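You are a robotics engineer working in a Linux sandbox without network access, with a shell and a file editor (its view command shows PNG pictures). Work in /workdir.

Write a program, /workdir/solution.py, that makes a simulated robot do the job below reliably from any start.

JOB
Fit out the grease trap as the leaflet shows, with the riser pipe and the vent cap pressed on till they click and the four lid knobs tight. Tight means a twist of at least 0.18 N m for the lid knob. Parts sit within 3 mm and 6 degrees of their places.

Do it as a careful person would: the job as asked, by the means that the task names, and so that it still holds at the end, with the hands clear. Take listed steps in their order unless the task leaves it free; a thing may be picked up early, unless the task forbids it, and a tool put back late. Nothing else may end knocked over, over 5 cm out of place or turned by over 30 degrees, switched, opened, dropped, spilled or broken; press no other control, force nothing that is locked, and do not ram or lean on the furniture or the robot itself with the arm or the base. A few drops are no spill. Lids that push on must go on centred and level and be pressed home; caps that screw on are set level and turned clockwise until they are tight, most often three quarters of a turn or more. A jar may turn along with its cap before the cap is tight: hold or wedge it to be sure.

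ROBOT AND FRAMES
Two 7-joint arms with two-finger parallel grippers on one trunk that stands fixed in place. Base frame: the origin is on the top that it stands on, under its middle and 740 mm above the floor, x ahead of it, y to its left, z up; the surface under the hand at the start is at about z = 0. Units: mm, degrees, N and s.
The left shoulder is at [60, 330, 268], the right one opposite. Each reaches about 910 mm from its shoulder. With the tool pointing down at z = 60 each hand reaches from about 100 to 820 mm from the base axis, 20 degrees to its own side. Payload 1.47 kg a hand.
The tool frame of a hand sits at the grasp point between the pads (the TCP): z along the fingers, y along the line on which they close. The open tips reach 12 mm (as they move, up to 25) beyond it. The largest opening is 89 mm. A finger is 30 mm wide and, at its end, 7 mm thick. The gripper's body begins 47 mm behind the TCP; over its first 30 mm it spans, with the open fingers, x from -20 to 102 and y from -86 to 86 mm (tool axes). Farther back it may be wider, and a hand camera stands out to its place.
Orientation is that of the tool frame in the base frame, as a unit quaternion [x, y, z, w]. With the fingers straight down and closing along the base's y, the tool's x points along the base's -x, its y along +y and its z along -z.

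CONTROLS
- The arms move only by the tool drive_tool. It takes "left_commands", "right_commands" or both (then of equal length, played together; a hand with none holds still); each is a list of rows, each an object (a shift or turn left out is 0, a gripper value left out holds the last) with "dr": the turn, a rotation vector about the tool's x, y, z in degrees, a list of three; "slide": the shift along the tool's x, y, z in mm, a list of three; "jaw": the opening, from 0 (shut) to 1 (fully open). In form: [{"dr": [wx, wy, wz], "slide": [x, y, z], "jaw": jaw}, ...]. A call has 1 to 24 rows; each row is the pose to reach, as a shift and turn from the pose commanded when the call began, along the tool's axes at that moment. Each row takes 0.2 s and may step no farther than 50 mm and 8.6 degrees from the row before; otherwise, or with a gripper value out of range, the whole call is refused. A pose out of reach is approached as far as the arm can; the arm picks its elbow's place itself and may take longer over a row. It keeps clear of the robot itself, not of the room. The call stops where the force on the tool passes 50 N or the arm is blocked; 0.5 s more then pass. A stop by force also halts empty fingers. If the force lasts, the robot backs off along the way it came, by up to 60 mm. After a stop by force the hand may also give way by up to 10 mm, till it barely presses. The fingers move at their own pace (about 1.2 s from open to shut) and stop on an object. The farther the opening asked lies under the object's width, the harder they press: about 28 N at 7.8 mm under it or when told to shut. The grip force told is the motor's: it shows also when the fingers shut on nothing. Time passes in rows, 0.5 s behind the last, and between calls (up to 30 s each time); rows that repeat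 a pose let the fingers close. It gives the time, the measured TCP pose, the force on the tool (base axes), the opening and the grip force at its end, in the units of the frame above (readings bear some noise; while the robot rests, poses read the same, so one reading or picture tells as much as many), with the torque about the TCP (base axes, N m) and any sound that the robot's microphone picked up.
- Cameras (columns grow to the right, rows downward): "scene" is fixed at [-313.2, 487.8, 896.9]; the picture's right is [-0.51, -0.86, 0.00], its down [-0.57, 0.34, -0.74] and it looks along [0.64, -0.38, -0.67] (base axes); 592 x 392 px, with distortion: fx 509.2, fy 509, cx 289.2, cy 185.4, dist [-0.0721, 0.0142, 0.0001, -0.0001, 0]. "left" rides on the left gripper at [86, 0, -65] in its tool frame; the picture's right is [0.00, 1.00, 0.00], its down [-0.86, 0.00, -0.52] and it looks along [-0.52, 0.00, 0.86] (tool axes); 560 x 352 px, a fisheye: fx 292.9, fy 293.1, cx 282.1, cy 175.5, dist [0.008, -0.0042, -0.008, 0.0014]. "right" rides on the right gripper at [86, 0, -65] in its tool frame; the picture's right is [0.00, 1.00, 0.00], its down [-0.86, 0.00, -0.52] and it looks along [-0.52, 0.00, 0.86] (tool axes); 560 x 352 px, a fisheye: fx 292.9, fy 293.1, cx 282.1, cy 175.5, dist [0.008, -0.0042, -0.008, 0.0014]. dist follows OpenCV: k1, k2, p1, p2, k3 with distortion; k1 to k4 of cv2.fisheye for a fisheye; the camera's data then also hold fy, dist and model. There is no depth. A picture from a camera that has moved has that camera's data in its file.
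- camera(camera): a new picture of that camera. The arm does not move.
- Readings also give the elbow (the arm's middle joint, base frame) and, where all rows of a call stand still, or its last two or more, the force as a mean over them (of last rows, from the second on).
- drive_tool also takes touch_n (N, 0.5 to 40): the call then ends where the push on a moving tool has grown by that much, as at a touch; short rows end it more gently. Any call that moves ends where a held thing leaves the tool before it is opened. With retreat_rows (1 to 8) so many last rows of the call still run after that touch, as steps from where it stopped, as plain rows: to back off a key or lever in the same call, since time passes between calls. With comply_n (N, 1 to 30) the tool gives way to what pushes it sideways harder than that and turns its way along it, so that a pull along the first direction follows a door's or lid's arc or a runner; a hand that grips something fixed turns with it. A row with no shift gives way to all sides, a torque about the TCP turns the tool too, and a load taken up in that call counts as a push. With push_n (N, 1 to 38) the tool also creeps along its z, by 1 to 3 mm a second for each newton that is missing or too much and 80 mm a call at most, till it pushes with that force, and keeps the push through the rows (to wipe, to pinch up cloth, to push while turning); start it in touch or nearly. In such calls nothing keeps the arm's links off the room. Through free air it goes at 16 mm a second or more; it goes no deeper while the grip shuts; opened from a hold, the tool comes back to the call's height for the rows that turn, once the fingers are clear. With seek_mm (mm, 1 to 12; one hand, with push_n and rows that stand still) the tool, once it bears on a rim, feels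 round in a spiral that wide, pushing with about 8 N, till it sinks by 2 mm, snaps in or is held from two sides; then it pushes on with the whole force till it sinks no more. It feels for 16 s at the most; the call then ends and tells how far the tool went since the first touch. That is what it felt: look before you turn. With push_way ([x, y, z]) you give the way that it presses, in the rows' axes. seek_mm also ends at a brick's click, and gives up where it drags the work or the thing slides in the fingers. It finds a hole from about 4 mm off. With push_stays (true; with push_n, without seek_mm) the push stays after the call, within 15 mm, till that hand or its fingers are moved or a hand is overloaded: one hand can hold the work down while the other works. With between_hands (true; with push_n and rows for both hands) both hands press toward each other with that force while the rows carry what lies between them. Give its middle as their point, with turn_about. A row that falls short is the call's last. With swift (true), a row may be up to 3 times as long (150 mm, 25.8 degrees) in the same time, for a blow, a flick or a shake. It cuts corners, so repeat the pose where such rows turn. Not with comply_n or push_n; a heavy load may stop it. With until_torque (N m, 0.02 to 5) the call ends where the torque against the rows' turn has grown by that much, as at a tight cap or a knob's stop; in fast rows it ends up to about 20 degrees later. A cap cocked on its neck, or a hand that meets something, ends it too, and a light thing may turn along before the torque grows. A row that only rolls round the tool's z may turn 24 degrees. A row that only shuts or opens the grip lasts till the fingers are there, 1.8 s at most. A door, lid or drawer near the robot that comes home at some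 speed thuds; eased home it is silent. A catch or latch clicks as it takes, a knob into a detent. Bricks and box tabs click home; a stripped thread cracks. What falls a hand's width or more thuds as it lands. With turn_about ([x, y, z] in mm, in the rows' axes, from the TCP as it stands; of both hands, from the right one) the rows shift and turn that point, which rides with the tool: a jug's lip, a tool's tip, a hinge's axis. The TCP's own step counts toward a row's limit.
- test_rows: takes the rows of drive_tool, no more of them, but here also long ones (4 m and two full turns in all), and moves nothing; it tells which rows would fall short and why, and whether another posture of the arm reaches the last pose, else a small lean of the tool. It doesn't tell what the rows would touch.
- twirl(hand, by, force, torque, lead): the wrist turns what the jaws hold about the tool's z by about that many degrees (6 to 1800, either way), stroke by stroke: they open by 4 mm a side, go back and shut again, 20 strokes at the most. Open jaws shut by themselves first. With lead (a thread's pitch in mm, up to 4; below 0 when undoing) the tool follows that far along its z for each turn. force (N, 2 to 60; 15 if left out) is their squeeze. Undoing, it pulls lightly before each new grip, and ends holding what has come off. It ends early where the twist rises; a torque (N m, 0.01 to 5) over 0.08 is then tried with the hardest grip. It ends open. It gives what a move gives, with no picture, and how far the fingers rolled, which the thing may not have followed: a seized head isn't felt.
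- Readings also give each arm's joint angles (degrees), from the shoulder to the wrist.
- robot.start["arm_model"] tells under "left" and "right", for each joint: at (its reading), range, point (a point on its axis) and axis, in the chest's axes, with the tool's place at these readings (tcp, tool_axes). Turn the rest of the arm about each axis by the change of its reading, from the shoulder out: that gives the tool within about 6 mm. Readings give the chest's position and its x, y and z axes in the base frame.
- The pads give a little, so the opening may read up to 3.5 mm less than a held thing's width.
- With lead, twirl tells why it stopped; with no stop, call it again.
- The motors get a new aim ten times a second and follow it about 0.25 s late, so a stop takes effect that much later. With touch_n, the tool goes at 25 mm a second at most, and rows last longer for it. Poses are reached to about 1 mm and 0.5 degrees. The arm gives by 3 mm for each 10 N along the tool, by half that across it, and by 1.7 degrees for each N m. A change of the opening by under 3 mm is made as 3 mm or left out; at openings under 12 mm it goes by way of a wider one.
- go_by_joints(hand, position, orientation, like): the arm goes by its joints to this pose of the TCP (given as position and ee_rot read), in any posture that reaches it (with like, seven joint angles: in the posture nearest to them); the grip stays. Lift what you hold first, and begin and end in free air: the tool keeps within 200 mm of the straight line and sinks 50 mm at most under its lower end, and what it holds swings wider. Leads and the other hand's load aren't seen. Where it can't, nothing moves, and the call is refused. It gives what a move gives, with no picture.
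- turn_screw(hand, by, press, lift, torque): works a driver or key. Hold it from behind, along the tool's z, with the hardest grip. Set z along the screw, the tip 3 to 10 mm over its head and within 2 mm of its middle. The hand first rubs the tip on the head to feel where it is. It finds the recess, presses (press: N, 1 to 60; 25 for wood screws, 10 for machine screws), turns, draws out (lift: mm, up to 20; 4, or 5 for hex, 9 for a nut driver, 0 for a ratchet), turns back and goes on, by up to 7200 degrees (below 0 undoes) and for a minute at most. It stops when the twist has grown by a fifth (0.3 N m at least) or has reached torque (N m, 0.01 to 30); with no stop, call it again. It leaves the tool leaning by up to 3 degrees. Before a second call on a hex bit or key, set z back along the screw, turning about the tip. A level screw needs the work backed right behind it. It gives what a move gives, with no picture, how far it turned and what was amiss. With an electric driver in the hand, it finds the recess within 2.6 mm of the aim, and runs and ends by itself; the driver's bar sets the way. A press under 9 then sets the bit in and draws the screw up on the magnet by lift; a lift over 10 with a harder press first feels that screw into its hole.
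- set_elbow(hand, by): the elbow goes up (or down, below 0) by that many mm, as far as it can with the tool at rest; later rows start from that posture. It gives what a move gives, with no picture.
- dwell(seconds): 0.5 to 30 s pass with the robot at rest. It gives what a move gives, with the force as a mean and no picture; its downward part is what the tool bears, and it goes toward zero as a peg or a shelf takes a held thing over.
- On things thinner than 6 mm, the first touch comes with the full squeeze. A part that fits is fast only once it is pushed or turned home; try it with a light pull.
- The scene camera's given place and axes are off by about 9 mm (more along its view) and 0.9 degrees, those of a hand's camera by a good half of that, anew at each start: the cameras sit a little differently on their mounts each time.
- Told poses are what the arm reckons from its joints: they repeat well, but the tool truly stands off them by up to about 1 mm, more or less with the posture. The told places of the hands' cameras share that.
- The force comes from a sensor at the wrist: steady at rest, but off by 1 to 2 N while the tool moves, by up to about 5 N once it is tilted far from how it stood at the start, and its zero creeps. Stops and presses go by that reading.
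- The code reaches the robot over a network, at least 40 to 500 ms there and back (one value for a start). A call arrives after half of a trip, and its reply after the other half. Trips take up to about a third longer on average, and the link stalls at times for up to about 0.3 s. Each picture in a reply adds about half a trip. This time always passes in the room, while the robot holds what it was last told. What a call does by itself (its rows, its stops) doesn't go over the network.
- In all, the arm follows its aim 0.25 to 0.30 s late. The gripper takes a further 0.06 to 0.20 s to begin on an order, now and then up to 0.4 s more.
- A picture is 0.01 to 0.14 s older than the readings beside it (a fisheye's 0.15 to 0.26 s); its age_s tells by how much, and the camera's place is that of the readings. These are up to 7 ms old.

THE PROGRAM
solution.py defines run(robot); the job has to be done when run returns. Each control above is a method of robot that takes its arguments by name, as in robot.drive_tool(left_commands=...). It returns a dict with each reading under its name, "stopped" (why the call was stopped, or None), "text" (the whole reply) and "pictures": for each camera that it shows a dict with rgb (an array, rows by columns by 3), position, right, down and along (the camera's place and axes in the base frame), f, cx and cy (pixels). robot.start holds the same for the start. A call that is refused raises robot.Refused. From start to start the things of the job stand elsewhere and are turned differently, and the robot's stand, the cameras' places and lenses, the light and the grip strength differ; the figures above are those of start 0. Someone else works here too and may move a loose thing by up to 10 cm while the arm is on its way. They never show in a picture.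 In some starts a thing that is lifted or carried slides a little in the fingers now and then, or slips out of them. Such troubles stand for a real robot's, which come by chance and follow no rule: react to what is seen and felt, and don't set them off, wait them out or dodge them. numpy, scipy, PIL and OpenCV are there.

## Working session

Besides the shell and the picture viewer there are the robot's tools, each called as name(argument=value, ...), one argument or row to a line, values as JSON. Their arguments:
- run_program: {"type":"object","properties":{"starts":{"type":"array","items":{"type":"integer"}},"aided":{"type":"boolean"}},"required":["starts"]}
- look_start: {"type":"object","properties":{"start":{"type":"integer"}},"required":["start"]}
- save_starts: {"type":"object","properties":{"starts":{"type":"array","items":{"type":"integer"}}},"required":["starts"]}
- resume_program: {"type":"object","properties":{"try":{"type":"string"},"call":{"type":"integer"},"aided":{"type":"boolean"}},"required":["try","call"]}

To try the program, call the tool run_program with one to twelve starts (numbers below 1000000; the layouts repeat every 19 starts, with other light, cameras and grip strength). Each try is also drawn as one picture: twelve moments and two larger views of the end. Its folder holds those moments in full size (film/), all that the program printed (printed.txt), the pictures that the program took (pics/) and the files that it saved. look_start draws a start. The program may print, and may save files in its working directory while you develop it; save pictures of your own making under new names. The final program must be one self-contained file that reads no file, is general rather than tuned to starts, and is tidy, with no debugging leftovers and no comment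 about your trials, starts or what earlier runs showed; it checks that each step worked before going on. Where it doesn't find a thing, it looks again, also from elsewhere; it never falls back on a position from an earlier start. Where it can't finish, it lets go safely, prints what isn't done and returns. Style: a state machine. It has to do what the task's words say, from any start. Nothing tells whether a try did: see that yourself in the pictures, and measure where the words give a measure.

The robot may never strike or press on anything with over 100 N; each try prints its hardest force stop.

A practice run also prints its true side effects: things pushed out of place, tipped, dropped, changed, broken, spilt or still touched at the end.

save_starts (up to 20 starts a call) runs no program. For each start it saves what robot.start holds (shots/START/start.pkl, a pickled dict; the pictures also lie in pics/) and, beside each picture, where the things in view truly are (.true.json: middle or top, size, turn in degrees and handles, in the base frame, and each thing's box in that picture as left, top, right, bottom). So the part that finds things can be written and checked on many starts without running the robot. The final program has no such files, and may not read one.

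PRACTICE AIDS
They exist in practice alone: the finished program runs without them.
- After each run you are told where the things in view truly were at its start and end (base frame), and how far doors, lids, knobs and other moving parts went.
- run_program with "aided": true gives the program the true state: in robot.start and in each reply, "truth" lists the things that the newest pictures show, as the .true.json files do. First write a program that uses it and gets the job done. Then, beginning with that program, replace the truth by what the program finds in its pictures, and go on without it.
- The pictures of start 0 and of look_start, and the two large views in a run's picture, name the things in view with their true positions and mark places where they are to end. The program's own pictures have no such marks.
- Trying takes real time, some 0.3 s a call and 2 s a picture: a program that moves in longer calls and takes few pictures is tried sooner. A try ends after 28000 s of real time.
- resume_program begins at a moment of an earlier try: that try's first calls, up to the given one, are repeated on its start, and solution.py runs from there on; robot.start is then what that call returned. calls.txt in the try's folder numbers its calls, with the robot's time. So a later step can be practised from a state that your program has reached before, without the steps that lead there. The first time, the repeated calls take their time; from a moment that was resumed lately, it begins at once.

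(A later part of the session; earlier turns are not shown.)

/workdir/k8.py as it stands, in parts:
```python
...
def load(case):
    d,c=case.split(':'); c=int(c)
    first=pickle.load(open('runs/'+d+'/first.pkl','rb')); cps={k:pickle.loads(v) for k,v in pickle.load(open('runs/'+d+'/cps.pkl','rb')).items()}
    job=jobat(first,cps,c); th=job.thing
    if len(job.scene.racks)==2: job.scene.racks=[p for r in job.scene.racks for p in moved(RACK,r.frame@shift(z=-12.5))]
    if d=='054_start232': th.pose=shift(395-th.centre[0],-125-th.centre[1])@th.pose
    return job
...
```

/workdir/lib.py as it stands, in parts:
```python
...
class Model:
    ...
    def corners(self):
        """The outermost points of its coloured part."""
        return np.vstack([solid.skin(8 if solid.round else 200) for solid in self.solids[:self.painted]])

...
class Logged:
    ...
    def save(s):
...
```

```bash
cd /workdir; cat src/m_job* | sed -n 1,330p
```

```text
# ---------------------------------------------------------------------------
# The job, as a state machine
# ---------------------------------------------------------------------------

ORDER = ("riser", "inlet baffle", "outlet baffle", "basket", "lid", "knob", "cap")
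TOUCH = 4.0                         # N
SNUG, FIRM = 0.3, 0.42              # N m; well over the twist asked for, since the wrist's reading is jumpy
MOST_SETBACKS, MOST_PLANS = 10, 16  # for one part


class State(Enum):
    SURVEY = auto()
    CHOOSE = auto()
    LOCATE = auto()
    PLAN = auto()
    DRAG = auto()
    PICK = auto()
    SET_DOWN = auto()
    INSERT = auto()
    PRESS = auto()
    SCREW = auto()
    VERIFY = auto()
    RECOVER = auto()
    FINISH = auto()
    END = auto()


class Job:
    """Each state is a method of the same name that gives the next state."""

    def __init__(self, robot):
        self.troubles = (Setback, robot.Refused, ValueError)        # the last from a fit that had too little to go by
        self.scene = Scene()
        self.hands = [Hand(robot, name) for name in HANDS]
        self.planner = Planner(self.scene, self.hands)
        self.mover = Mover(self.planner)
        self.eyes = Eyes(self.mover)
        self.state = State.SURVEY
        self.thing = None           # the part at work
        self.transfer = self.nudge = None
        self.setbacks = self.plans = 0
        self.doubts = 0             # how many setbacks there were since it was last located
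        self.found_seated = False   # whether it stood on its seat then
        self.tank_moved = False
        self.clicks = 0             # how many had been heard when it was picked up

    @property
    def clicked(self):
        return sum(hand.clicks for hand in self.hands) > self.clicks

    def run(self):
        while self.state is not State.END:
            trace('state', self)
            try:
                self.state = getattr(self, self.state.name.lower())()
            except self.troubles as why:
                print(f"Setback in {self.state.name}: {why}")
                self.setbacks += 4 if isinstance(why, Bump) else 1
                self.tank_moved |= isinstance(why, TankMoved)
                self.state = State.RECOVER if self.setbacks <= MOST_SETBACKS else State.FINISH

    def survey(self):
        self.eyes.take_stock()
        for thing in self.scene.things:
            if thing.pose is None and thing.name != "knob":
                self.eyes.search(thing)
        return State.CHOOSE

    def choose(self):
        self.setbacks = self.plans = 0
        self.found_seated = False
        self.planner.refused.clear()
        self.planner.strokes.clear()
        to_do = [thing for name in ORDER for thing in self.scene.named(name) if not thing.done]
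        if not to_do:
            return State.FINISH
        self.thing = min((thing for thing in to_do if thing.name == to_do[0].name), key=lambda thing: thing.pose is None)
        return State.LOCATE

    def locate(self):
        thing, tank = self.thing, self.scene.tank
        if tank.pose is None:
            self.find(tank)
        self.find(thing)
        if thing.name == "lid" and thing.centre[2] < RIM:
            self.find(tank)         # once the lid is in the hand, it hides the tank
        # A part that could not be fastened as it stood on its seat is taken off and put on anew.
        thing.seat = None if self.found_seated else self.scene.seat_under(thing)
        self.found_seated, self.doubts = thing.seat is not None, 0
        return self.after_seating() if self.found_seated else State.PLAN

    def find(self, thing):
        if not (thing.pose is not None and self.eyes.inspect(thing)) and not self.eyes.search(thing):
            self.setbacks += 2
            raise Setback(f"the {thing.name} is nowhere to be seen")

    def plan(self):
        self.plans += 1
        if self.plans > MOST_PLANS:
            return State.FINISH
        thing, planner = self.thing, self.planner
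        self.transfer = planner.next_transfer(thing) or self.make_room(planner.next_transfer)
        if self.transfer is None and (thing.name in ROUND_PARTS or tilt(thing.pose) > 10 or thing.centre[2] > RIM):
            self.nudge = planner.nudge(thing)
            if self.nudge:
                return State.DRAG
            self.transfer = self.make_room(planner.nudge)
        if self.transfer is None:
            planner.refused.clear()
            raise Setback(f"no hand can take the {thing.name} as it lies")
        trace('plan', self.transfer)
        return State.PICK

    def make_room(self, plan_for):
        """A transfer that takes a loose part out of the way of the one at work, or None."""
        other = self.planner.in_the_way(self.thing, plan_for)
        if other is None:
            return None
        if not self.eyes.inspect(other):
            other.pose = None
            raise Setback(f"the {other.name} is no longer where it was")
        return self.planner.aside(other, {}, away_from=self.thing)

    def drag(self):
        """Draws a fallen part out of a corner in which no grip can be had."""
        thing, (hand, reach, way) = self.thing, self.nudge
        trace('drag', hand, (reach.tool[:3, 3], round(180 - tilt(reach.tool)), way))
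        self.mover.go(hand, reach.above, reach.posture)
        self.planner.strokes.append((thing.centre, way))
        hand.open_to(0)
        if reach.depth:
            self.lower(hand, raised(backed(reach.tool, reach.depth), 1.5))
            hand.move(raised(reach.tool, 1.5), 10, touch_n=TOUCH)
        else:
            self.lower(hand, raised(reach.tool, 15))
        hand.move(raised(hand.aim, reach.tool[2, 3] - 40 - hand.aim[2, 3]), 5, touch_n=TOUCH)
        swept = apply(hand.tool, hand.skin(8)) + np.linspace(0, 1, 3)[:, None, None] * way
        if hand.stopped and clearance(swept, self.scene.obstacles([thing])) > 0:
            hand.push_down(8, 3)
            hand.push_down(8, 15, way)
        trace('dragged', hand, (hand.tool[:3, 3], hand.force, hand.stopped))
        thing.pose, thing.lost = pose(way) @ thing.pose, True
        self.withdraw(hand, reach.depth)
        return State.LOCATE

    def pick(self):
        thing, hand, grip, reach = self.transfer.thing, self.transfer.hand, self.transfer.grip, self.transfer.pick
        self.planner.refused.append((hand, reach.above))
        self.mover.go(hand, reach.above, reach.posture)
        hand.open_to(reach.opening)
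        top = apply(thing.pose, thing.model.skin)[:, 2].max()
        hover = max(15, top + 18 - apply(backed(reach.tool), (0, 0, tip_depth(reach.opening)))[2])
        self.lower(hand, raised(backed(reach.tool), hover))
        view = hand.look()
        T = self.eyes.confirm(thing, view)
        if T is None:
            raise Setback(f"the {thing.name} is no longer where it was")
        tool = T @ inv(thing.pose) @ reach.tool
        self.eyes.note(thing, T, [view])
        if distance(thing, thing.pose, reach.tool @ inv(grip.tool)) > 7:
            raise Setback(f"the {thing.name} lies otherwise than planned for")
        hand.move(raised(backed(tool), hover))
        for goal in (backed(tool), tool):
            if not hand.is_at(goal) and not hand.move(goal, 10, touch_n=TOUCH) and not hand.is_at(goal):
                self.withdraw(hand)
                thing.lost = True
                raise Setback(f"the hand met something above the {thing.name}")
        hand.open_to(0)
        trace('gripped', hand, hand.opening)
        if abs(hand.opening - grip.width) > 4.5:
            hand.open_to(reach.opening)
            self.withdraw(hand)
            raise Setback(f"the fingers did not get the {thing.name} properly")
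        hand.load, hand.load_pose = thing, inv(grip.tool)
        thing.seat, self.clicks = None, sum(hand.clicks for hand in self.hands)
        way = self.planner.way_out(hand)
        steps = [3 * UP, way, 27 * UP] if is_cramped(tool) else [10 * UP, way, 20 * UP] if way.any() else [30 * UP]
        if not all(hand.move(pose(step) @ hand.aim, 8, touch_n=18) for step in steps):
            self.check_load(hand)
            hand.move(tool, 10, touch_n=TOUCH)
            self.let_go(hand, reach.opening)
            raise Setback(f"the {thing.name} does not come up freely")
        self.planner.refused.pop()
        self.lift(hand)
        return State.SET_DOWN if self.transfer.seat is None else State.INSERT

    def lift(self, hand):
        try:
            hand.rise()
        finally:
            self.check_load(hand)

    def lower(self, hand, goal):
        """Goes down to a pose in free air, ready to stop at a touch."""
        if not hand.move(goal, 20, touch_n=TOUCH + 2):
            self.check_load(hand)
            trouble = Setback if hand.stopped == OUT_OF_REACH else TankMoved
            raise trouble(f"the {hand.name} hand was stopped on its way down: {hand.stopped}")

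    def check_load(self, hand):
        """Notes the loss of a thing that has slipped out of the fingers."""
        if hand.load and hand.opening < self.transfer.grip.width - 6:
            thing = hand.load
            thing.pose, thing.certainty, thing.lost = self.scene.landing(thing, hand.tool @ hand.load_pose), 0.0, True
            hand.load = None
            raise Setback(f"the {thing.name} slipped out of the fingers")

    def look_at_load(self, hand):
        view = hand.look()
        self.check_load(hand)
        self.eyes.refit_load(hand, view)
        return View(view.camera, view.rgb, view.tool, view.opening, hand.load_solids)

    def let_go(self, hand, opening):
        hand.load.pose, hand.load = hand.tool @ hand.load_pose, None
        hand.open_to(opening)
        self.withdraw(hand)

    @staticmethod
    def withdraw(hand, depth=0):
        if not hand.is_at(backed(hand.aim, depth)):
            hand.move(backed(hand.aim, depth), 10)
        hand.move(raised(hand.aim, 30), 10)
        hand.rise()

    def set_down(self):
        hand, reach = self.transfer.hand, self.transfer.place
        self.mover.go(hand, reach.above, reach.posture)
        self.look_at_load(hand)
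        tool = self.transfer.goal @ inv(hand.load_pose)
        self.lower(hand, raised(tool, 25))
        hand.move(raised(tool, -5), 2, touch_n=2.5)
        self.check_load(hand)
        trace('set down', hand, (hand.tool[2, 3] - tool[2, 3]).round(1))
        self.let_go(hand, reach.opening + 4)
        return State.LOCATE

    def insert(self):
        thing, hand, reach = self.thing, self.transfer.hand, self.transfer.place
        tank, slack, entry = self.scene.tank, thing.part.slack, thing.part.entry - self.transfer.release
        seat = raised(self.transfer.seat, self.transfer.release)
        seat = seat @ turn(z=bearing(inv(tank.pose @ seat) @ self.transfer.goal))

        def aim():
            """The tool's pose with the load in its seat, as a fresh look gives it."""
            view = self.look_at_load(hand)
            if thing.name != "lid":
                self.eyes.refit_tank([view])
            return tank.pose @ seat @ inv(hand.load_pose)

        def short():
            return hand.tool[2, 3] - tool[2, 3]

        def feel_down():
            hand.move(raised(tool, -3), 5, touch_n=TOUCH)
            self.check_load(hand)
            trace('inserted', hand, (short().round(1), hand.force))

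        self.mover.go(hand, reach.above, reach.posture)
        tool = aim()
        hand.move(raised(tool, max(short(), entry + 12)))
        self.lower(hand, raised(tool, entry + 12))
        tool = aim()
        hand.move(raised(tool, entry + 5), 5, touch_n=TOUCH)
        feel_down()
        if short() > slack:
            tool = aim()
        if short() > max(slack, entry - 4):
            hand.move(raised(hand.aim, 5), 5)
            hand.move(raised(tool, entry + 4), 5, touch_n=TOUCH)
            feel_down()
        if short() > max(slack, entry - 4):
            hand.push_down(8, 3, seek_mm=4)
            trace('sought', hand, (short().round(1), hand.force))
        before = [np.inf, np.inf]
        while slack < short() < min(entry - 2, before[-2] - 5):
            before.append(short())
            hand.push_down(10, 15, comply_n=3)
            trace('eased', hand, (short().round(1), hand.force))
        self.check_load(hand)
        if short() > slack:
            thing.certainty = 0.0
            raise Setback(f"the {thing.name} did not go in")
        if thing.name == "riser":
            hand.push_down(12)
            trace('pushed', hand, short().round(1))
        thing.seat = self.transfer.seat
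        self.let_go(hand, reach.opening)
        return self.after_seating()

    def after_seating(self):
        return {"riser": State.PRESS, "cap": State.PRESS, "knob": State.SCREW}.get(self.thing.name, State.VERIFY)

    def come_down_on(self, thing, height, openings):
        """Brings a hand to hover over a seated part; gives the hand and the pose with the tips at that height on it."""
        tank = self.scene.tank
        thing.pose = tank.pose @ thing.seat
        hand, reach = self.planner.from_above(thing, (0, 0, height), openings)
        if hand is None:
            raise Setback(f"no hand can get at the {thing.name} from above")
        self.mover.go(hand, reach.above, reach.posture)
        hand.open_to(openings[0])
        self.lower(hand, raised(reach.tool, 2 * thing.model.middle[2] - height + thing.part.slack + 14))
        view = hand.look()
        self.eyes.refit_tank([view])
        seated = thing.pose
        fits = []
        for rise in np.arange(0, thing.part.slack + 1, 4):
            thing.pose = raised(seated, rise)
            fits.append(self.eyes.refit(thing, [view], (2, 2, 5, 0, 0, 0)))
        thing.pose = seated
        if all(T is None or np.linalg.norm(T[:2, 3] - seated[:2, 3]) > 5 for T in fits):
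            thing.seat = None
            raise Setback(f"the {thing.name} is not in its place")
        tool = pose(apply(seated, (0, 0, height + tip_depth(openings[1]))), reach.tool[:3, :3])
        hand.move(raised(tool, hand.aim[2, 3] - tool[2, 3]))
        return hand, tool

    def press(self):
        thing = self.thing
        opening = 25 if thing.name == "riser" else 0
        hand, tool = self.come_down_on(thing, 2 * thing.model.middle[2], (opening, opening))
        hand.move(raised(tool, -4), 5, touch_n=TOUCH)
        trace('press touch', hand, (hand.tool[2, 3] - tool[2, 3]).round(1))
        for force in (14, 24, 32, 38, 42, 46):
            if force <= 38:
                hand.push_down(force, 6)
            else:
```

```bash
cd /workdir; cat src/m_job* | sed -n 330,460p; cat > /tmp/sheet.py <<'EOF'
import glob, json, os, sys
import numpy as np, cv2
from PIL import Image, ImageDraw
tiles=[]
for s in range(240,252):
    d=f'/workdir/runs/063_start{s}/pics'
    fs=sorted((f for f in glob.glob(d+'/*.png') if 'scene' not in f), key=lambda f:int(os.path.basename(f).split('_')[0]))
    im=Image.open(fs[-1]).convert('RGB'); ImageDraw.Draw(im).text((4,4),f'{s} {os.path.basename(fs[-1])}',fill=(255,255,0))
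    tiles.append(im)
for k in range(2):
    sheet=Image.new('RGB',(560*3,352*2))
    for i,t in enumerate(tiles[6*k:6*k+6]): sheet.paste(t,(560*(i%3),352*(i//3)))
    sheet.save(f'/tmp/end_{k}.png')
EOF
python3 /tmp/sheet.py
```

```text
            else:
                hand.drive([{"slide": [0, 0, 1.2]}] * 4)
            trace('press', hand, (force, (hand.tool[2, 3] - tool[2, 3]).round(1), self.clicked, hand.force, hand.opening))
            if self.clicked or hand.stopped:
                break
        hand.move(raised(hand.tool, 25), 5)
        hand.rise()
        if not self.clicked:
            raise Setback(f"the {thing.name} did not click")
        return State.VERIFY

    def screw(self):
        thing = self.thing
        hand, tool = self.come_down_on(thing, 7, (44, 27))
        for _ in range(6):
            self.lower(hand, raised(hand.aim, tool[2, 3] + 3 - hand.aim[2, 3]))
            tight = hand.twirl(by=1800, force=20, torque=SNUG, lead=1.0)
            if hand.stopped:
                break
        trace('twirl', hand, (tight, (hand.tool[2, 3] - tool[2, 3]).round(1), hand.joints[6]))
        if tight:
            holds = [hand.twirl(by=45, force=20, torque=FIRM) for _ in range(2)]
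            trace('twirl', hand, holds)
            tight = holds[-1] or hand.twirl(by=30, force=20, torque=SNUG)
        trace('twist', hand)
        hand.open_to(44)
        self.withdraw(hand)
        if not tight:
            self.planner.refused.append((hand, hand.arrival))
            raise Setback("the knob is not tight")
        return State.VERIFY

    def verify(self):
        thing, tank = self.thing, self.scene.tank
        self.scene.put(tank, tank.pose)
        views = self.eyes.look_at(thing, 2 + bool(self.doubts))
        if thing.name != "lid":
            self.eyes.refit_tank(views)
        T = self.eyes.refit(thing, views, FREE)
        if T is None or not self.sits_right(T, views):
            raise Setback(f"the {thing.name} is not seen to sit right")
        thing.done = True
        if thing.name == "lid":
            self.scene.close_tank()
        return State.CHOOSE

    def sits_right(self, T, views):
        model = self.thing.model
        off = apply(T, model.middle) - self.thing.centre
        trace('verify', self.thing, (off, round(tilt(T), 1), round(mark_evidence(model, T, views, ()), 1)))
        return np.linalg.norm(off[:2]) < 5 and -5 < off[2] < 2.8 and tilt(T) < 7 and mark_evidence(model, T, views, ()) > -1

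    def recover(self):
        for hand in self.hands:
            self.lift(hand)
        if self.thing is None:
            return State.SURVEY
        if self.tank_moved:
            self.find(self.scene.tank)
            self.tank_moved = False
        if any(hand.load for hand in self.hands):
            to_seat = self.transfer.thing is self.thing and self.setbacks % 3 != 0
            self.transfer = self.planner.onward(self.transfer, to_seat) or self.transfer
            trace('plan', self.transfer)
            return State.SET_DOWN if self.transfer.seat is None else State.INSERT
        self.doubts += 1
        if self.thing.seat is not None:
            if self.doubts <= 1 + (self.thing.name in ROUND_PARTS):
                return self.after_seating()
            self.thing.seat, self.thing.certainty = None, 0.0
        self.thing.lost = True
        return State.LOCATE

    def finish(self):
        for hand, step in itertools.product(self.hands, (self.put_aside, self.put_straight_down, self.mover.park)):
            try:
                step(hand)
            except self.troubles as why:
                print(f"Setback in {self.state.name}: {why}")
        undone = [thing.name for name in ORDER for thing in self.scene.named(name) if not thing.done]
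        print("Not done: " + ", ".join(undone) if undone else "The grease trap is fitted out.")
        return State.END

    def put_aside(self, hand):
        plan = hand.load and self.planner.onward(self.transfer, to_seat=False)
        if plan:
            self.transfer = plan
            self.set_down()

    def put_straight_down(self, hand):
        if hand.load:
            hand.move(raised(hand.aim, -lowest(hand.aim, hand.skin(16))), 15, touch_n=TOUCH)
            self.let_go(hand, hand.opening + 12)
```

View /tmp/end_0.png

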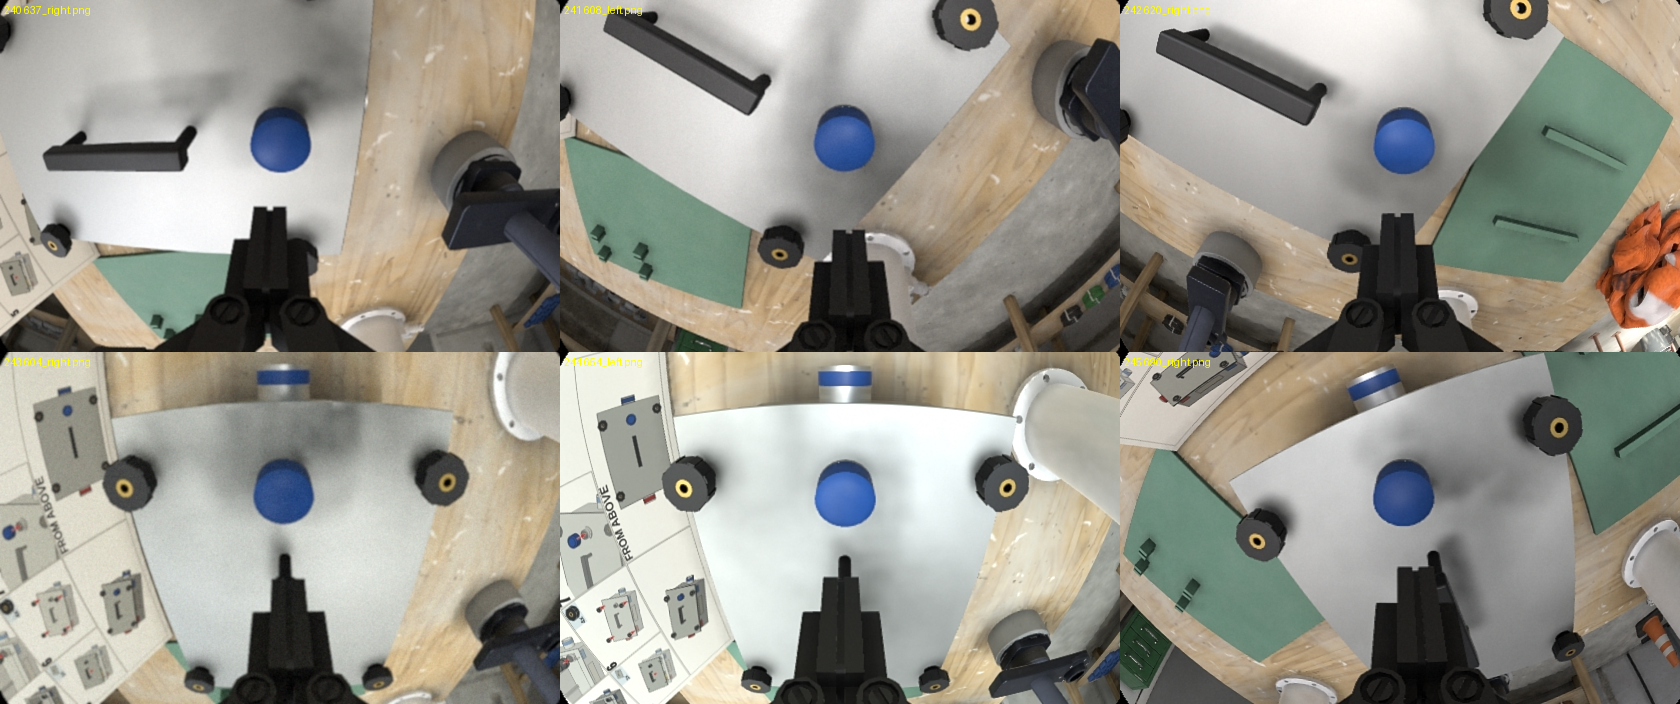

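View /tmp/end_1.png

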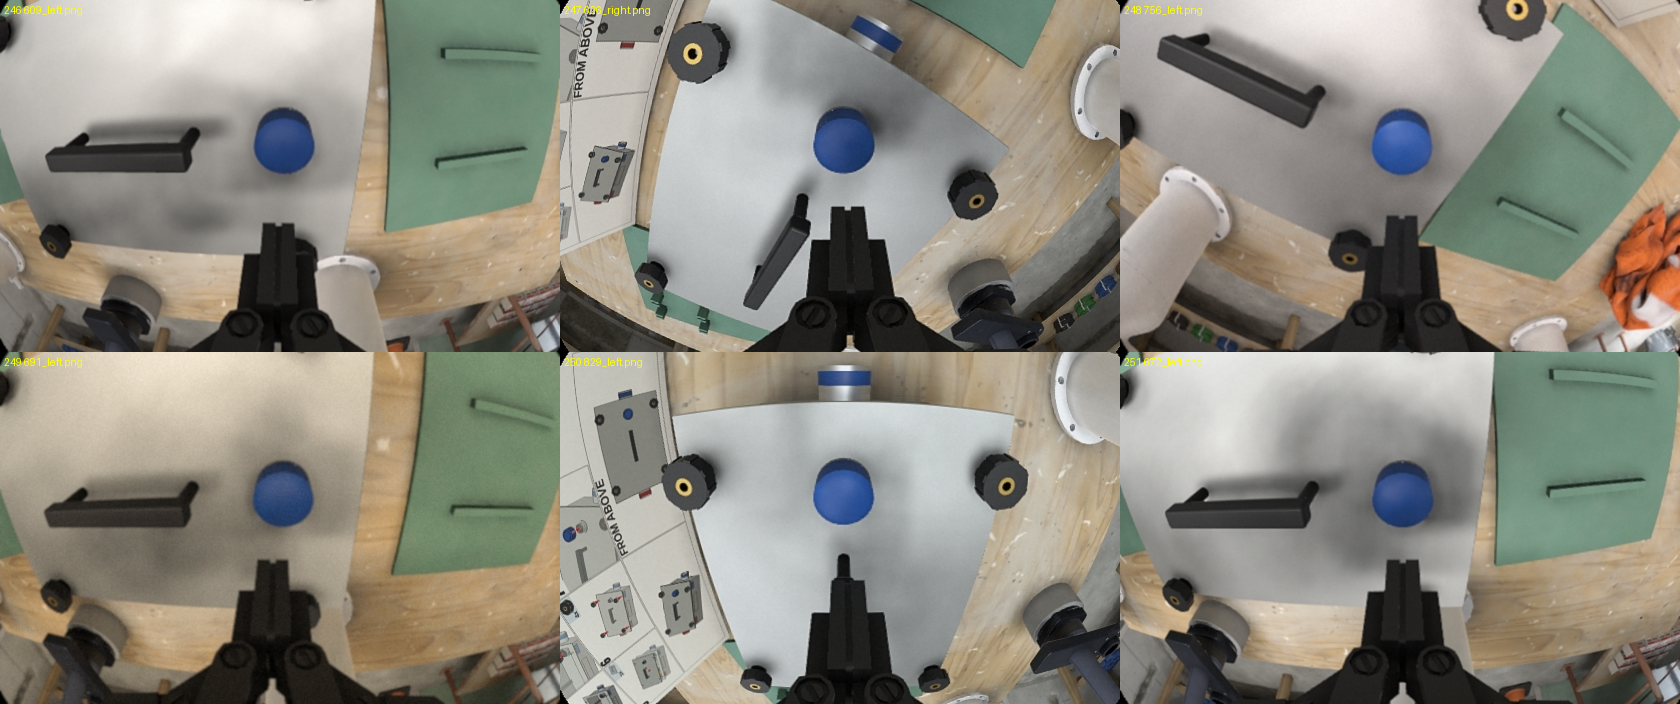

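```bash
cd /workdir; cat > /tmp/sheet2.py <<'EOF'
import glob, json, os, sys
import numpy as np, cv2
from PIL import Image, ImageDraw
def pics(s):
    d=f'/workdir/runs/063_start{s}/pics'
    return sorted((f for f in glob.glob(d+'/*.png') if 'scene' not in f), key=lambda f:int(os.path.basename(f).split('_')[0]))
def tile(s,f):
    im=Image.open(f).convert('RGB'); ImageDraw.Draw(im).text((4,4),f'{s} {os.path.basename(f)}',fill=(255,0,255)); return im
tiles=[]
for s in range(240,252):
    fs=pics(s)
    c=json.load(open(fs[-1][:-4]+'.json'))
    p,a=np.array(c['position']),np.array(c['along'])
    cap=p+a*(140-p[2])/a[2]
    best=None
    for f in fs:
        c=json.load(open(f[:-4]+'.json')); p,a=np.array(c['position']),np.array(c['along'])
        if a[2]>-0.3: continue
        hit=p+a*(100-p[2])/a[2]
        if np.linalg.norm(hit[:2]-cap[:2])>190: continue
        hsv=cv2.cvtColor(np.array(Image.open(f).convert('RGB')),cv2.COLOR_RGB2HSV)[60:260,140:420]
        y=((hsv[...,0]>16)&(hsv[...,0]<32)&(hsv[...,1]>170)&(hsv[...,2]>70)).sum()
        if y>1200 and np.linalg.norm(p[:2]-cap[:2])<330: best=f
    tiles.append(tile(s,best))
for k in range(2):
    sheet=Image.new('RGB',(560*3,352*2))
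    for i,t in enumerate(tiles[6*k:6*k+6]): sheet.paste(t,(560*(i%3),352*(i//3)))
    sheet.save(f'/tmp/in_{k}.png')
EOF
python3 /tmp/sheet2.py; sed -n 396,494p runs/063_start248/calls.txt | awk '{printf "%s:%s:%s ", $1,$2,$4}'; echo; ls runs/063_start248/pics | grep png | sort -n | tr '\n' ' '
```

```text
396:909.8:twirl 397:910.8:drive_tool 398:912.0:drive_tool 399:912.8:drive_tool 400:916.7:go_by_joints 401:917.8:dwell 402:917.8:camera 403:920.4:go_by_joints 404:921.5:dwell 405:921.5:camera 406:924.6:go_by_joints 407:927.4:go_by_joints 408:928.4:dwell 409:928.5:camera 410:934.5:go_by_joints 411:935.6:dwell 412:935.7:camera 413:943.4:go_by_joints 414:944.2:drive_tool 415:951.0:drive_tool 416:952.1:dwell 417:952.1:camera 418:953.0:drive_tool 419:954.9:drive_tool 420:956.3:drive_tool 421:958.1:drive_tool 422:959.8:drive_tool 423:962.2:go_by_joints 424:963.3:dwell 425:963.4:camera 426:964.8:drive_tool 427:966.7:drive_tool 428:967.8:dwell 429:967.8:camera 430:969.5:drive_tool 431:971.1:drive_tool 432:972.3:drive_tool 433:973.5:drive_tool 434:974.4:drive_tool 435:976.0:go_by_joints 436:977.0:drive_tool 437:978.5:drive_tool 438:979.6:dwell 439:979.7:camera 440:980.6:drive_tool 441:987.7:go_by_joints 442:989.3:drive_tool 443:990.3:dwell 444:990.4:camera 445:993.0:go_by_joints 446:994.1:dwell 447:994.2:camera 448:996.7:go_by_joints 449:997.8:dwell 450:997.8:camera 451:1006.8:go_by_joints 452:1007.9:dwell 453:1007.9:camera 454:1010.3:go_by_joints 455:1011.3:dwell 456:1011.4:camera 457:1017.1:go_by_joints 458:1018.5:drive_tool 459:1020.3:drive_tool 460:1021.4:dwell 461:1021.4:camera 462:1022.3:drive_tool 463:1024.3:drive_tool 464:1025.7:drive_tool 465:1027.5:drive_tool 466:1028.3:drive_tool 467:1030.8:go_by_joints 468:1031.8:dwell 469:1031.9:camera 470:1032.9:drive_tool 471:1038.9:drive_tool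 472:1040.0:dwell 473:1040.0:camera 474:1041.2:drive_tool 475:1042.5:drive_tool 476:1043.5:dwell 477:1043.6:camera 478:1044.6:drive_tool 479:1045.4:drive_tool 480:1046.5:drive_tool 481:1065.0:drive_tool 482:1066.6:drive_tool 483:1068.0:drive_tool 484:1068.8:drive_tool 485:1070.4:drive_tool 486:1071.8:go_by_joints 487:1074.5:go_by_joints 488:1075.7:drive_tool 489:1077.2:drive_tool 490:1078.3:dwell 491:1078.3:camera 492:1079.3:drive_tool 493:1081.1:drive_tool 494:1147.2:twirl 
000_left.png 000_right.png 000_scene.png 008_left.png 011_left.png 015_left.png 018_left.png 022_left.png 026_left.png 029_left.png 033_left.png 041_right.png 044_right.png 048_right.png 051_right.png 055_right.png 059_right.png 062_right.png 066_right.png 072_left.png 076_left.png 083_left.png 092_left.png 102_left.png 105_left.png 111_left.png 121_left.png 126_left.png 139_left.png 151_left.png 154_left.png 157_left.png 160_left.png 166_left.png 175_left.png 179_left.png 188_left.png 191_left.png 195_left.png 198_left.png 204_left.png 212_left.png 217_left.png 225_left.png 229_left.png 232_left.png 235_left.png 241_left.png 250_left.png 253_left.png 257_left.png 260_left.png 263_left.png 268_left.png 277_left.png 286_left.png 289_left.png 295_left.png 304_left.png 315_left.png 318_left.png 324_left.png 332_left.png 336_left.png 345_left.png 348_left.png 351_left.png 354_left.png 357_left.png 360_left.png 366_left.png 374_left.png 378_left.png 387_left.png 390_left.png 393_left.png 396_left.png 401_left.png 411_left.png 415_left.png 419_left.png 433_left.png 448_left.png 451_left.png 455_left.png 459_left.png 464_left.png 472_left.png 476_left.png 486_left.png 492_left.png 495_left.png 498_left.png 501_left.png 504_left.png 509_left.png 517_left.png 522_left.png 526_left.png 540_left.png 555_left.png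 558_left.png 561_left.png 564_left.png 569_left.png 577_left.png 581_left.png 585_left.png 598_left.png 612_left.png 615_left.png 620_left.png 623_left.png 628_left.png 633_left.png 636_left.png 639_left.png 642_left.png 645_left.png 651_left.png 659_left.png 663_left.png 667_left.png 682_right.png 697_right.png 700_right.png 706_left.png 709_left.png 714_left.png 722_left.png 726_left.png 730_left.png 742_left.png 753_left.png 756_left.png 
```

View /tmp/in_0.png

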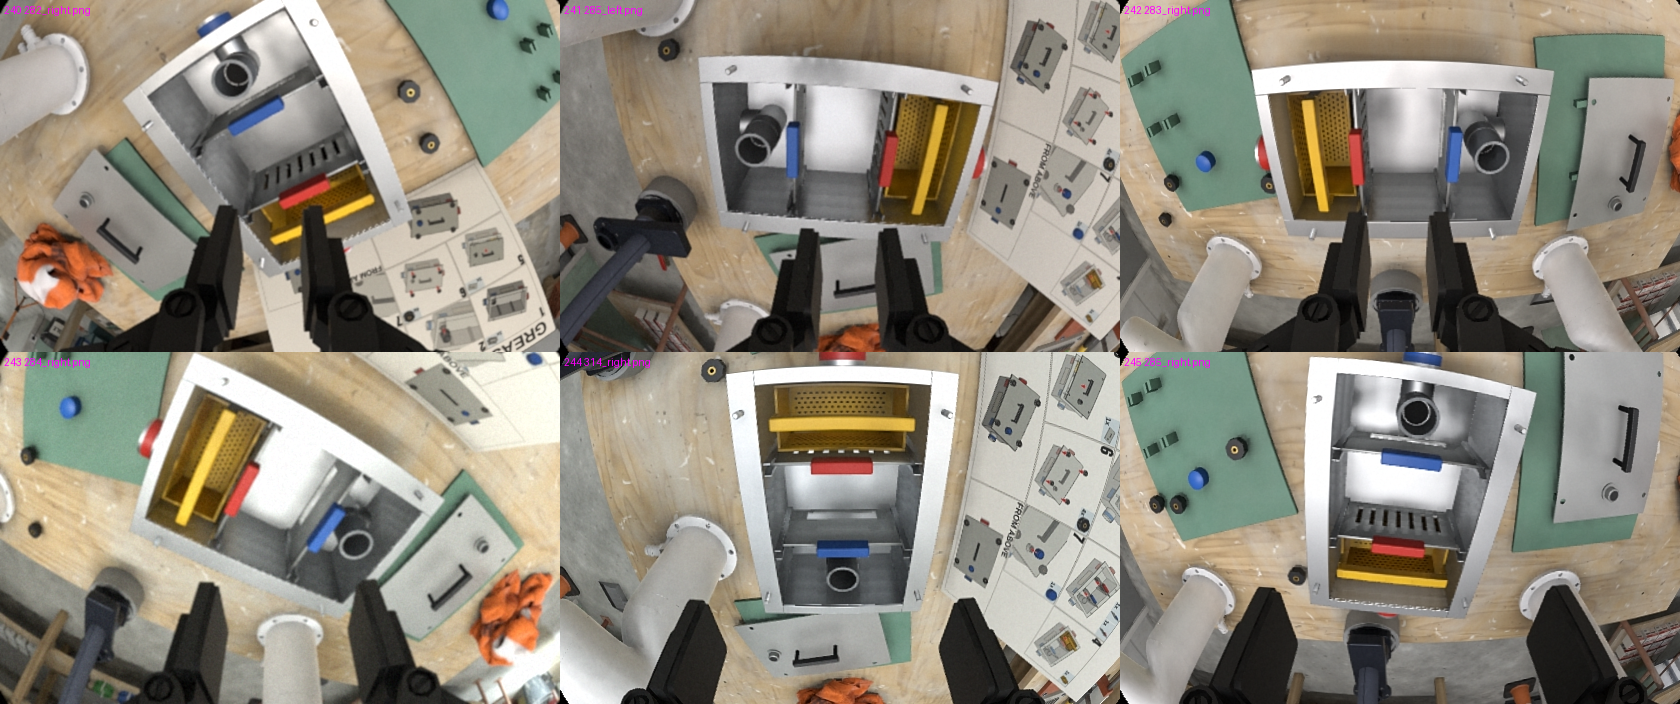

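View /tmp/in_1.png

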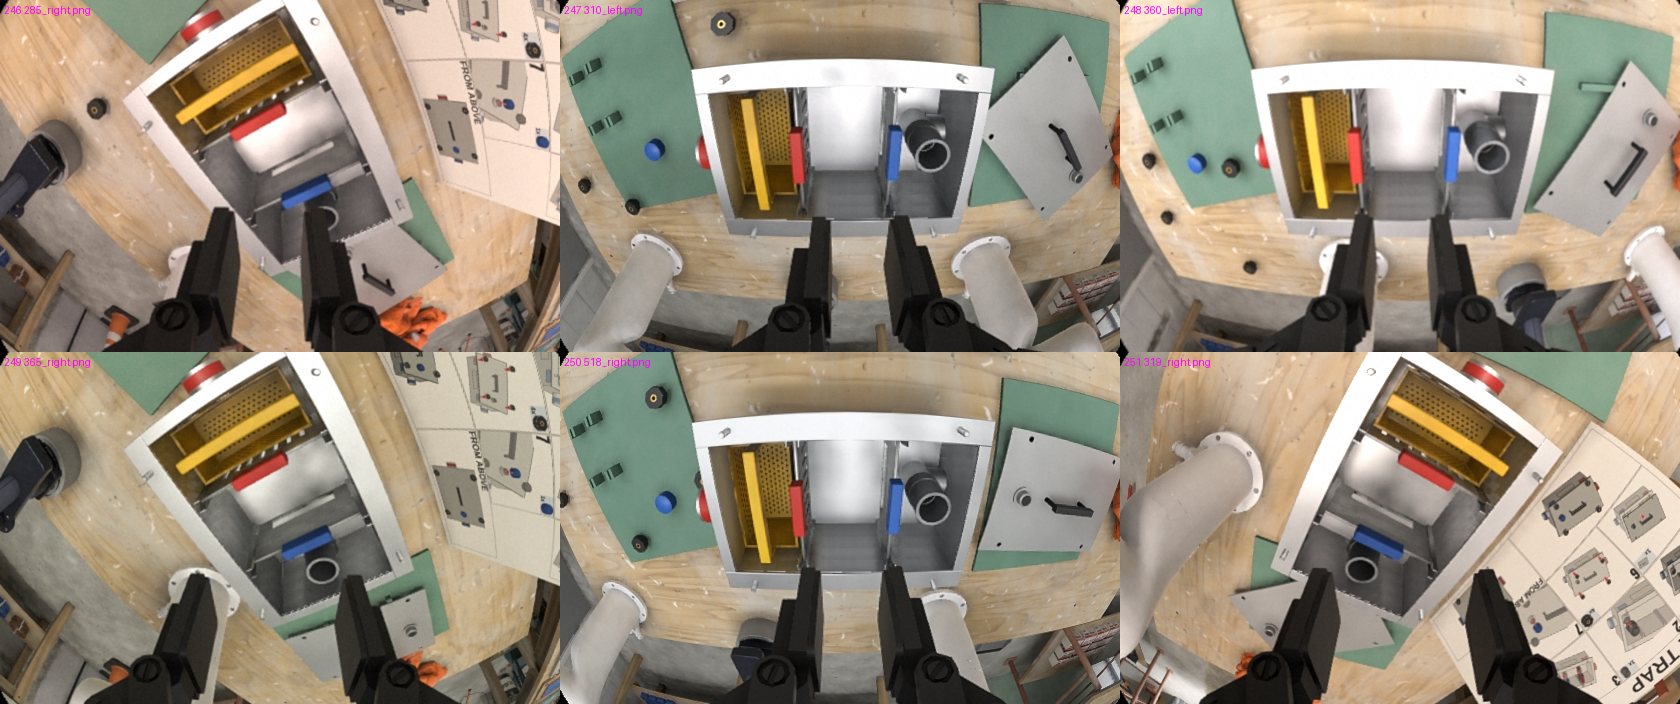

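```bash
cd /workdir; cat > /tmp/sheet3.py <<'EOF'
import glob, os
from PIL import Image, ImageDraw
def tile(s,n):
    f=glob.glob(f'/workdir/runs/063_start{s}/pics/{n:03d}_*.png')[0]
    im=Image.open(f).convert('RGB'); ImageDraw.Draw(im).text((4,4),f'{s} {os.path.basename(f)}',fill=(255,0,255)); return im
def sheet(ts,name,w=3):
    sh=Image.new('RGB',(560*w,352*((len(ts)+w-1)//w)))
    for i,t in enumerate(ts): sh.paste(t,(560*(i%w),352*(i//w)))
    sh.save(name)
sheet([tile(248,n) for n in (464,472,476,486,492,495,498,509,522,526,540,558)],'/tmp/k248.png')
ts=[]
for s in (242,247,248):
    ns=sorted(int(os.path.basename(f).split('_')[0]) for f in glob.glob(f'/workdir/runs/063_start{s}/pics/*.png'))
    ts+=[tile(s,n) for n in (ns[-2],ns[-3],ns[-6])]
sheet(ts,'/tmp/corners.png')
EOF
python3 /tmp/sheet3.py; for s in $(seq 240 251); do echo "$s twirls: $(grep -c twirl runs/063_start$s/calls.txt) | $(tr '\n' '|' < runs/063_start$s/printed.txt)"; done
```

```text
240 twirls: 16 | Setback in PICK: the cap is no longer where it was|The grease trap is fitted out.|
241 twirls: 17 | The grease trap is fitted out.|
242 twirls: 16 | Setback in PICK: the knob is no longer where it was|The grease trap is fitted out.|
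243 twirls: 16 | The grease trap is fitted out.|
244 twirls: 17 | Setback in PICK: the riser is no longer where it was|A view was left out: there is no clear way for the left hand|The grease trap is fitted out.|
245 twirls: 16 | Setback in INSERT: the right hand was stopped on its way: stopped (right hand): the held thing left the tool; the commanded pose is now the measured one|Setback in RECOVER: the cap slipped out of the fingers|The grease trap is fitted out.|
246 twirls: 16 | The grease trap is fitted out.|
247 twirls: 18 | Setback in PICK: the riser is no longer where it was|Setback in PICK: the riser lies otherwise than planned for|The grease trap is fitted out.|
248 twirls: 16 | Setback in PICK: the basket slipped out of the fingers|Setback in SCREW: the knob is not in its place|Setback in PICK: the knob is no longer where it was|The grease trap is fitted out.|
249 twirls: 18 | Setback in PICK: the riser is no longer where it was|A view was left out: there is no clear way for the left hand|The grease trap is fitted out.|
250 twirls: 16 | Setback in PICK: the riser is no longer where it was|Setback in PICK: the riser slipped out of the fingers|Setback in RECOVER: the left hand was stopped on its way up: stopped in row 3 (left hand): the held thing left the tool; the commanded pose is now the measured one|The grease trap is fitted out.|
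251 twirls: 17 | A view was left out: there is no clear way for the left hand|The grease trap is fitted out.|
```

View /tmp/k248.png

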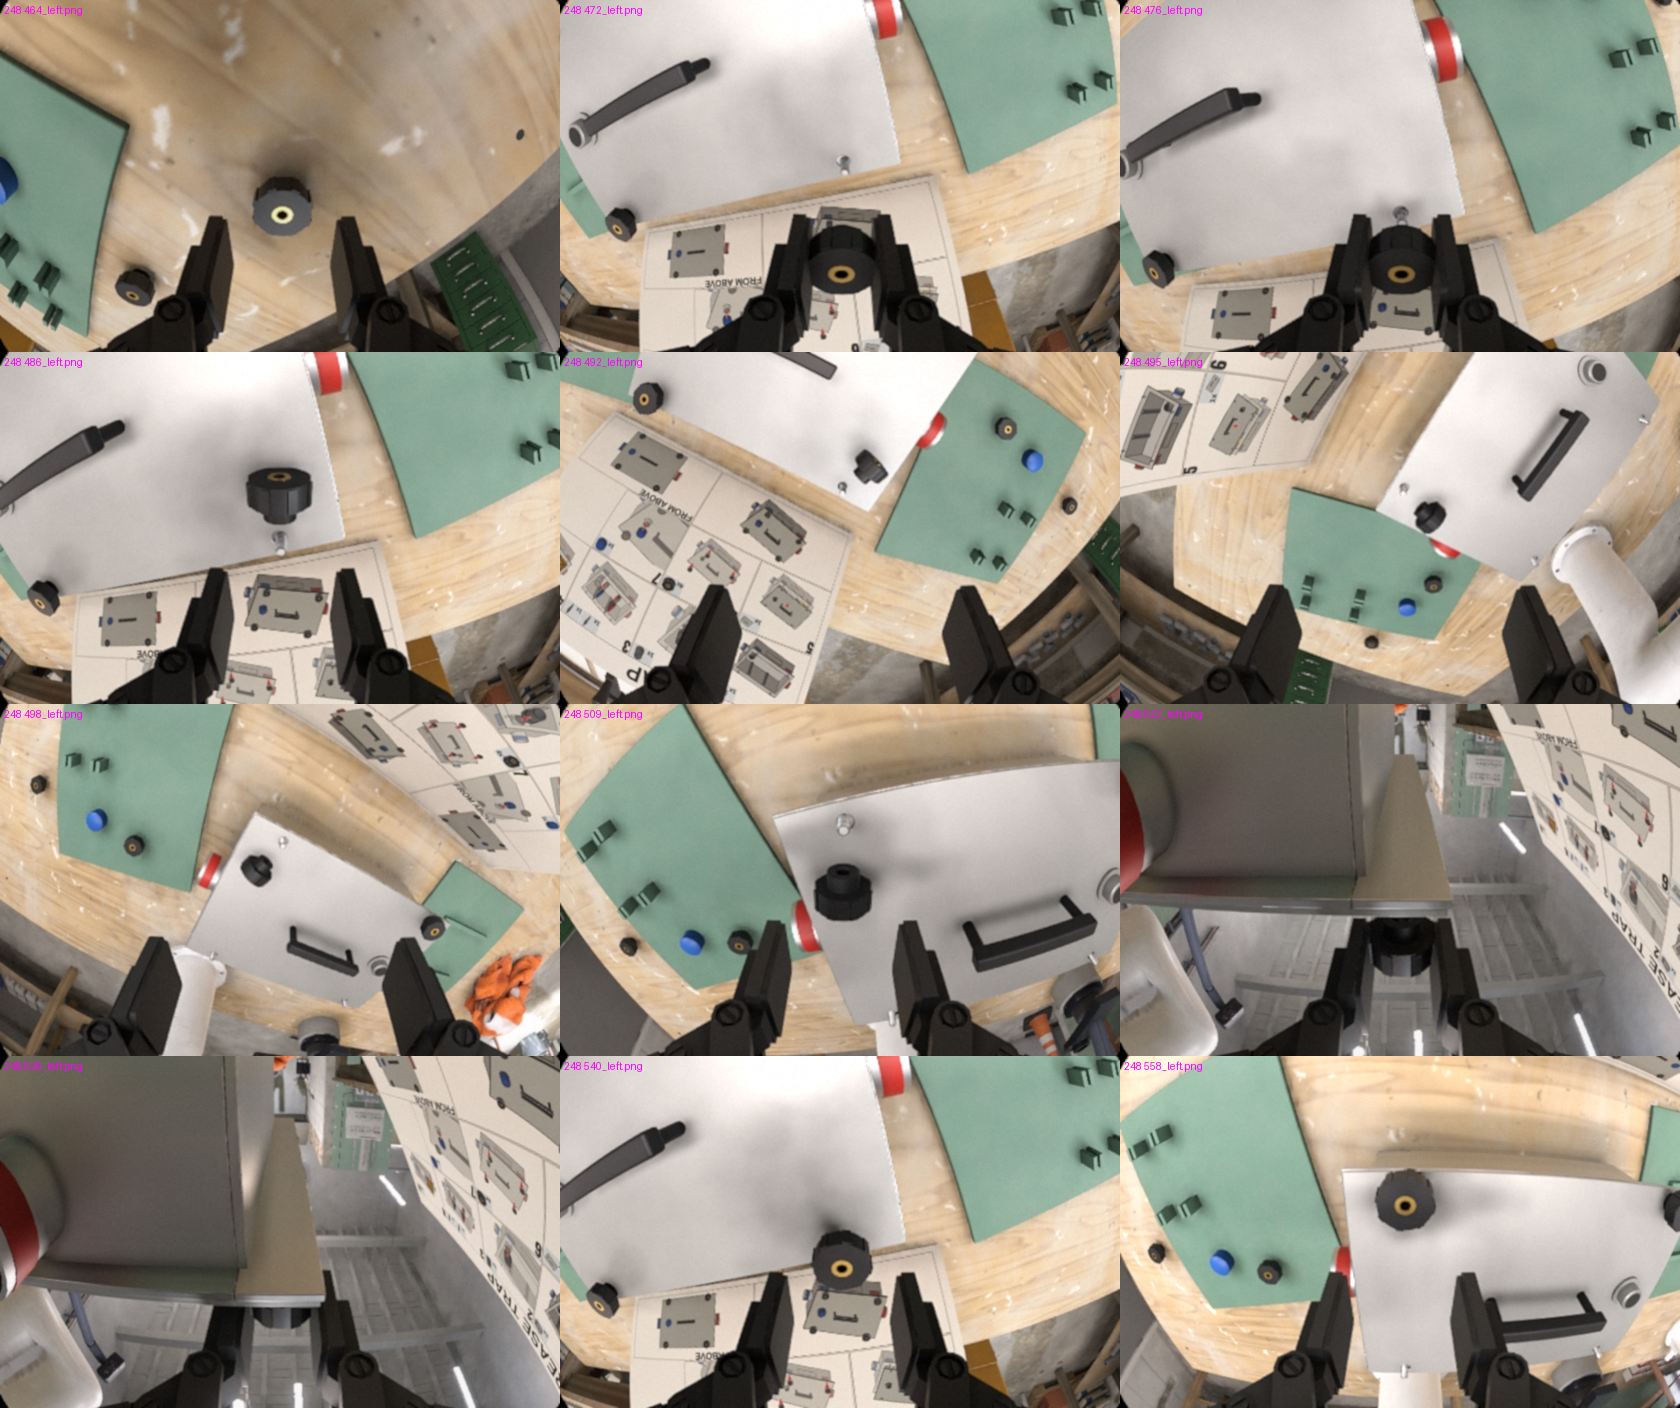

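View /tmp/corners.png

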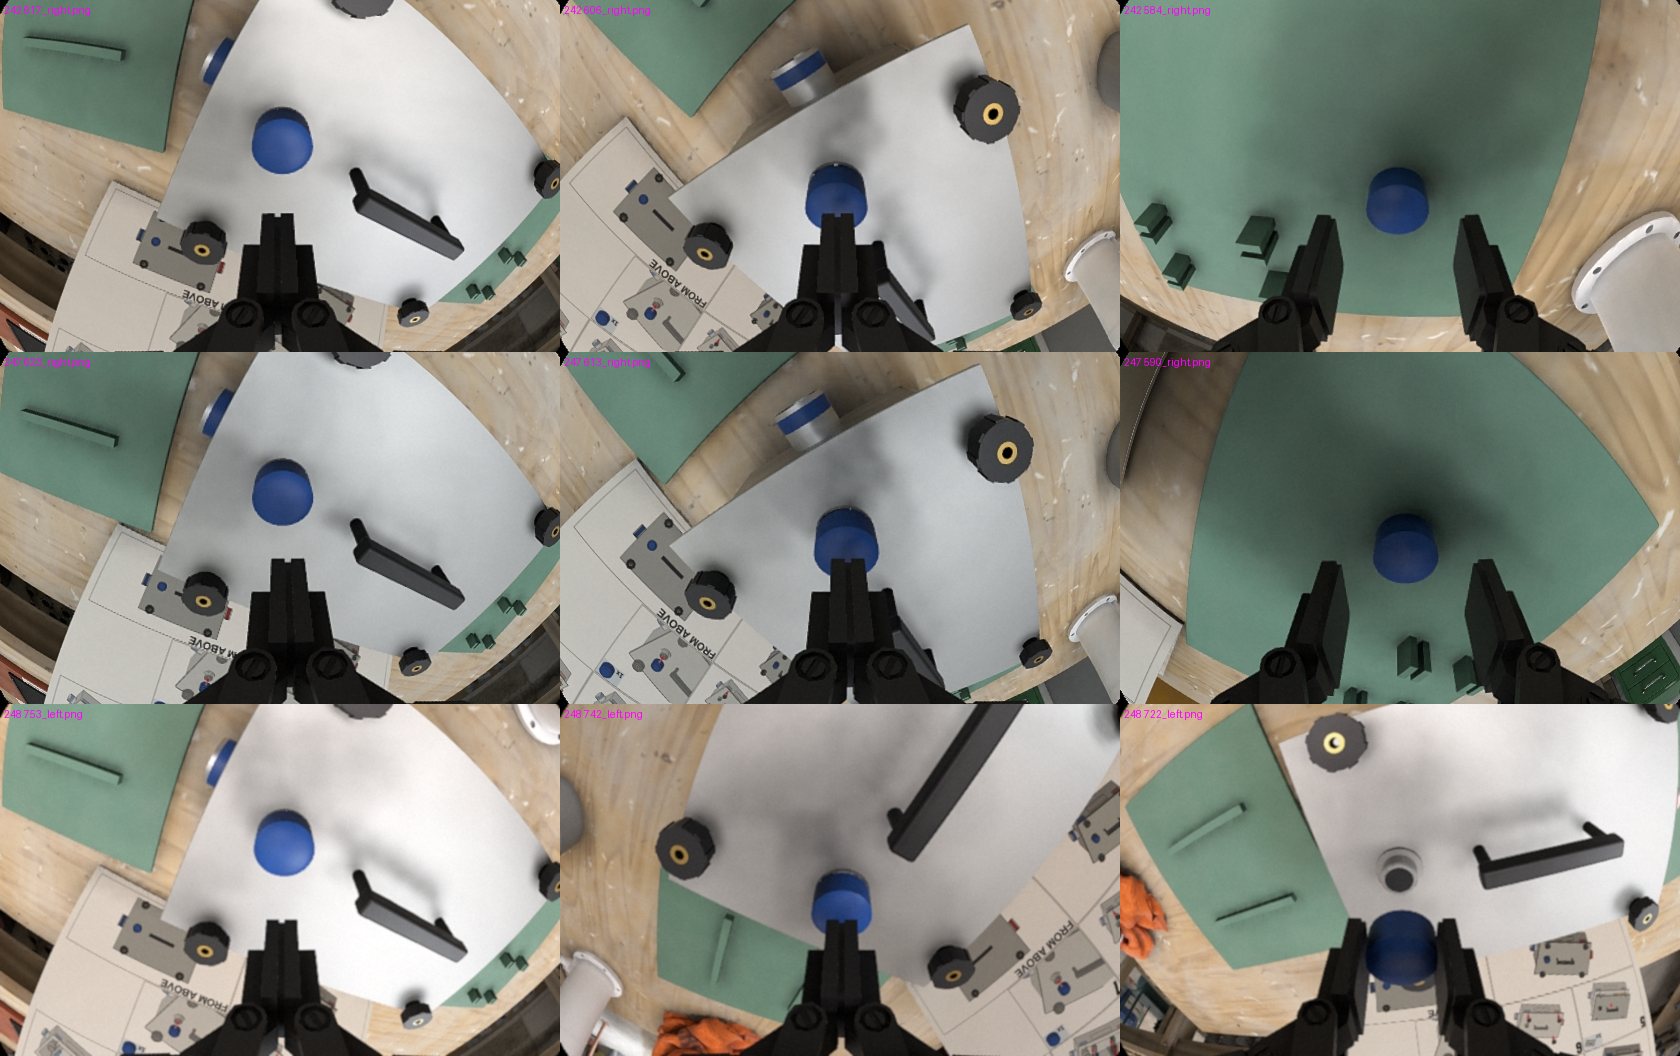

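```bash
cd /workdir; cmp solution.py runs/063_start251/solution.py && echo "same file as tried"; python3 -m py_compile solution.py && echo compiles; grep -n -E "^(import|from) " solution.py; grep -n -i -E "[^_a-z]open\(|pickle|trace\(|cfg|truth|imwrite|imread|\.save\(|np\.load|TODO|debug" solution.py; tail -4 solution.py
```

```text
same file as tried
compiles
8:import itertools
9:from dataclasses import dataclass, field, replace
10:from enum import Enum, auto
11:from functools import cached_property, lru_cache
13:import cv2
14:import numpy as np
15:from scipy import ndimage
16:from scipy.optimize import least_squares
17:from scipy.spatial.transform import Rotation


def run(robot):
    Job(robot).run()
```

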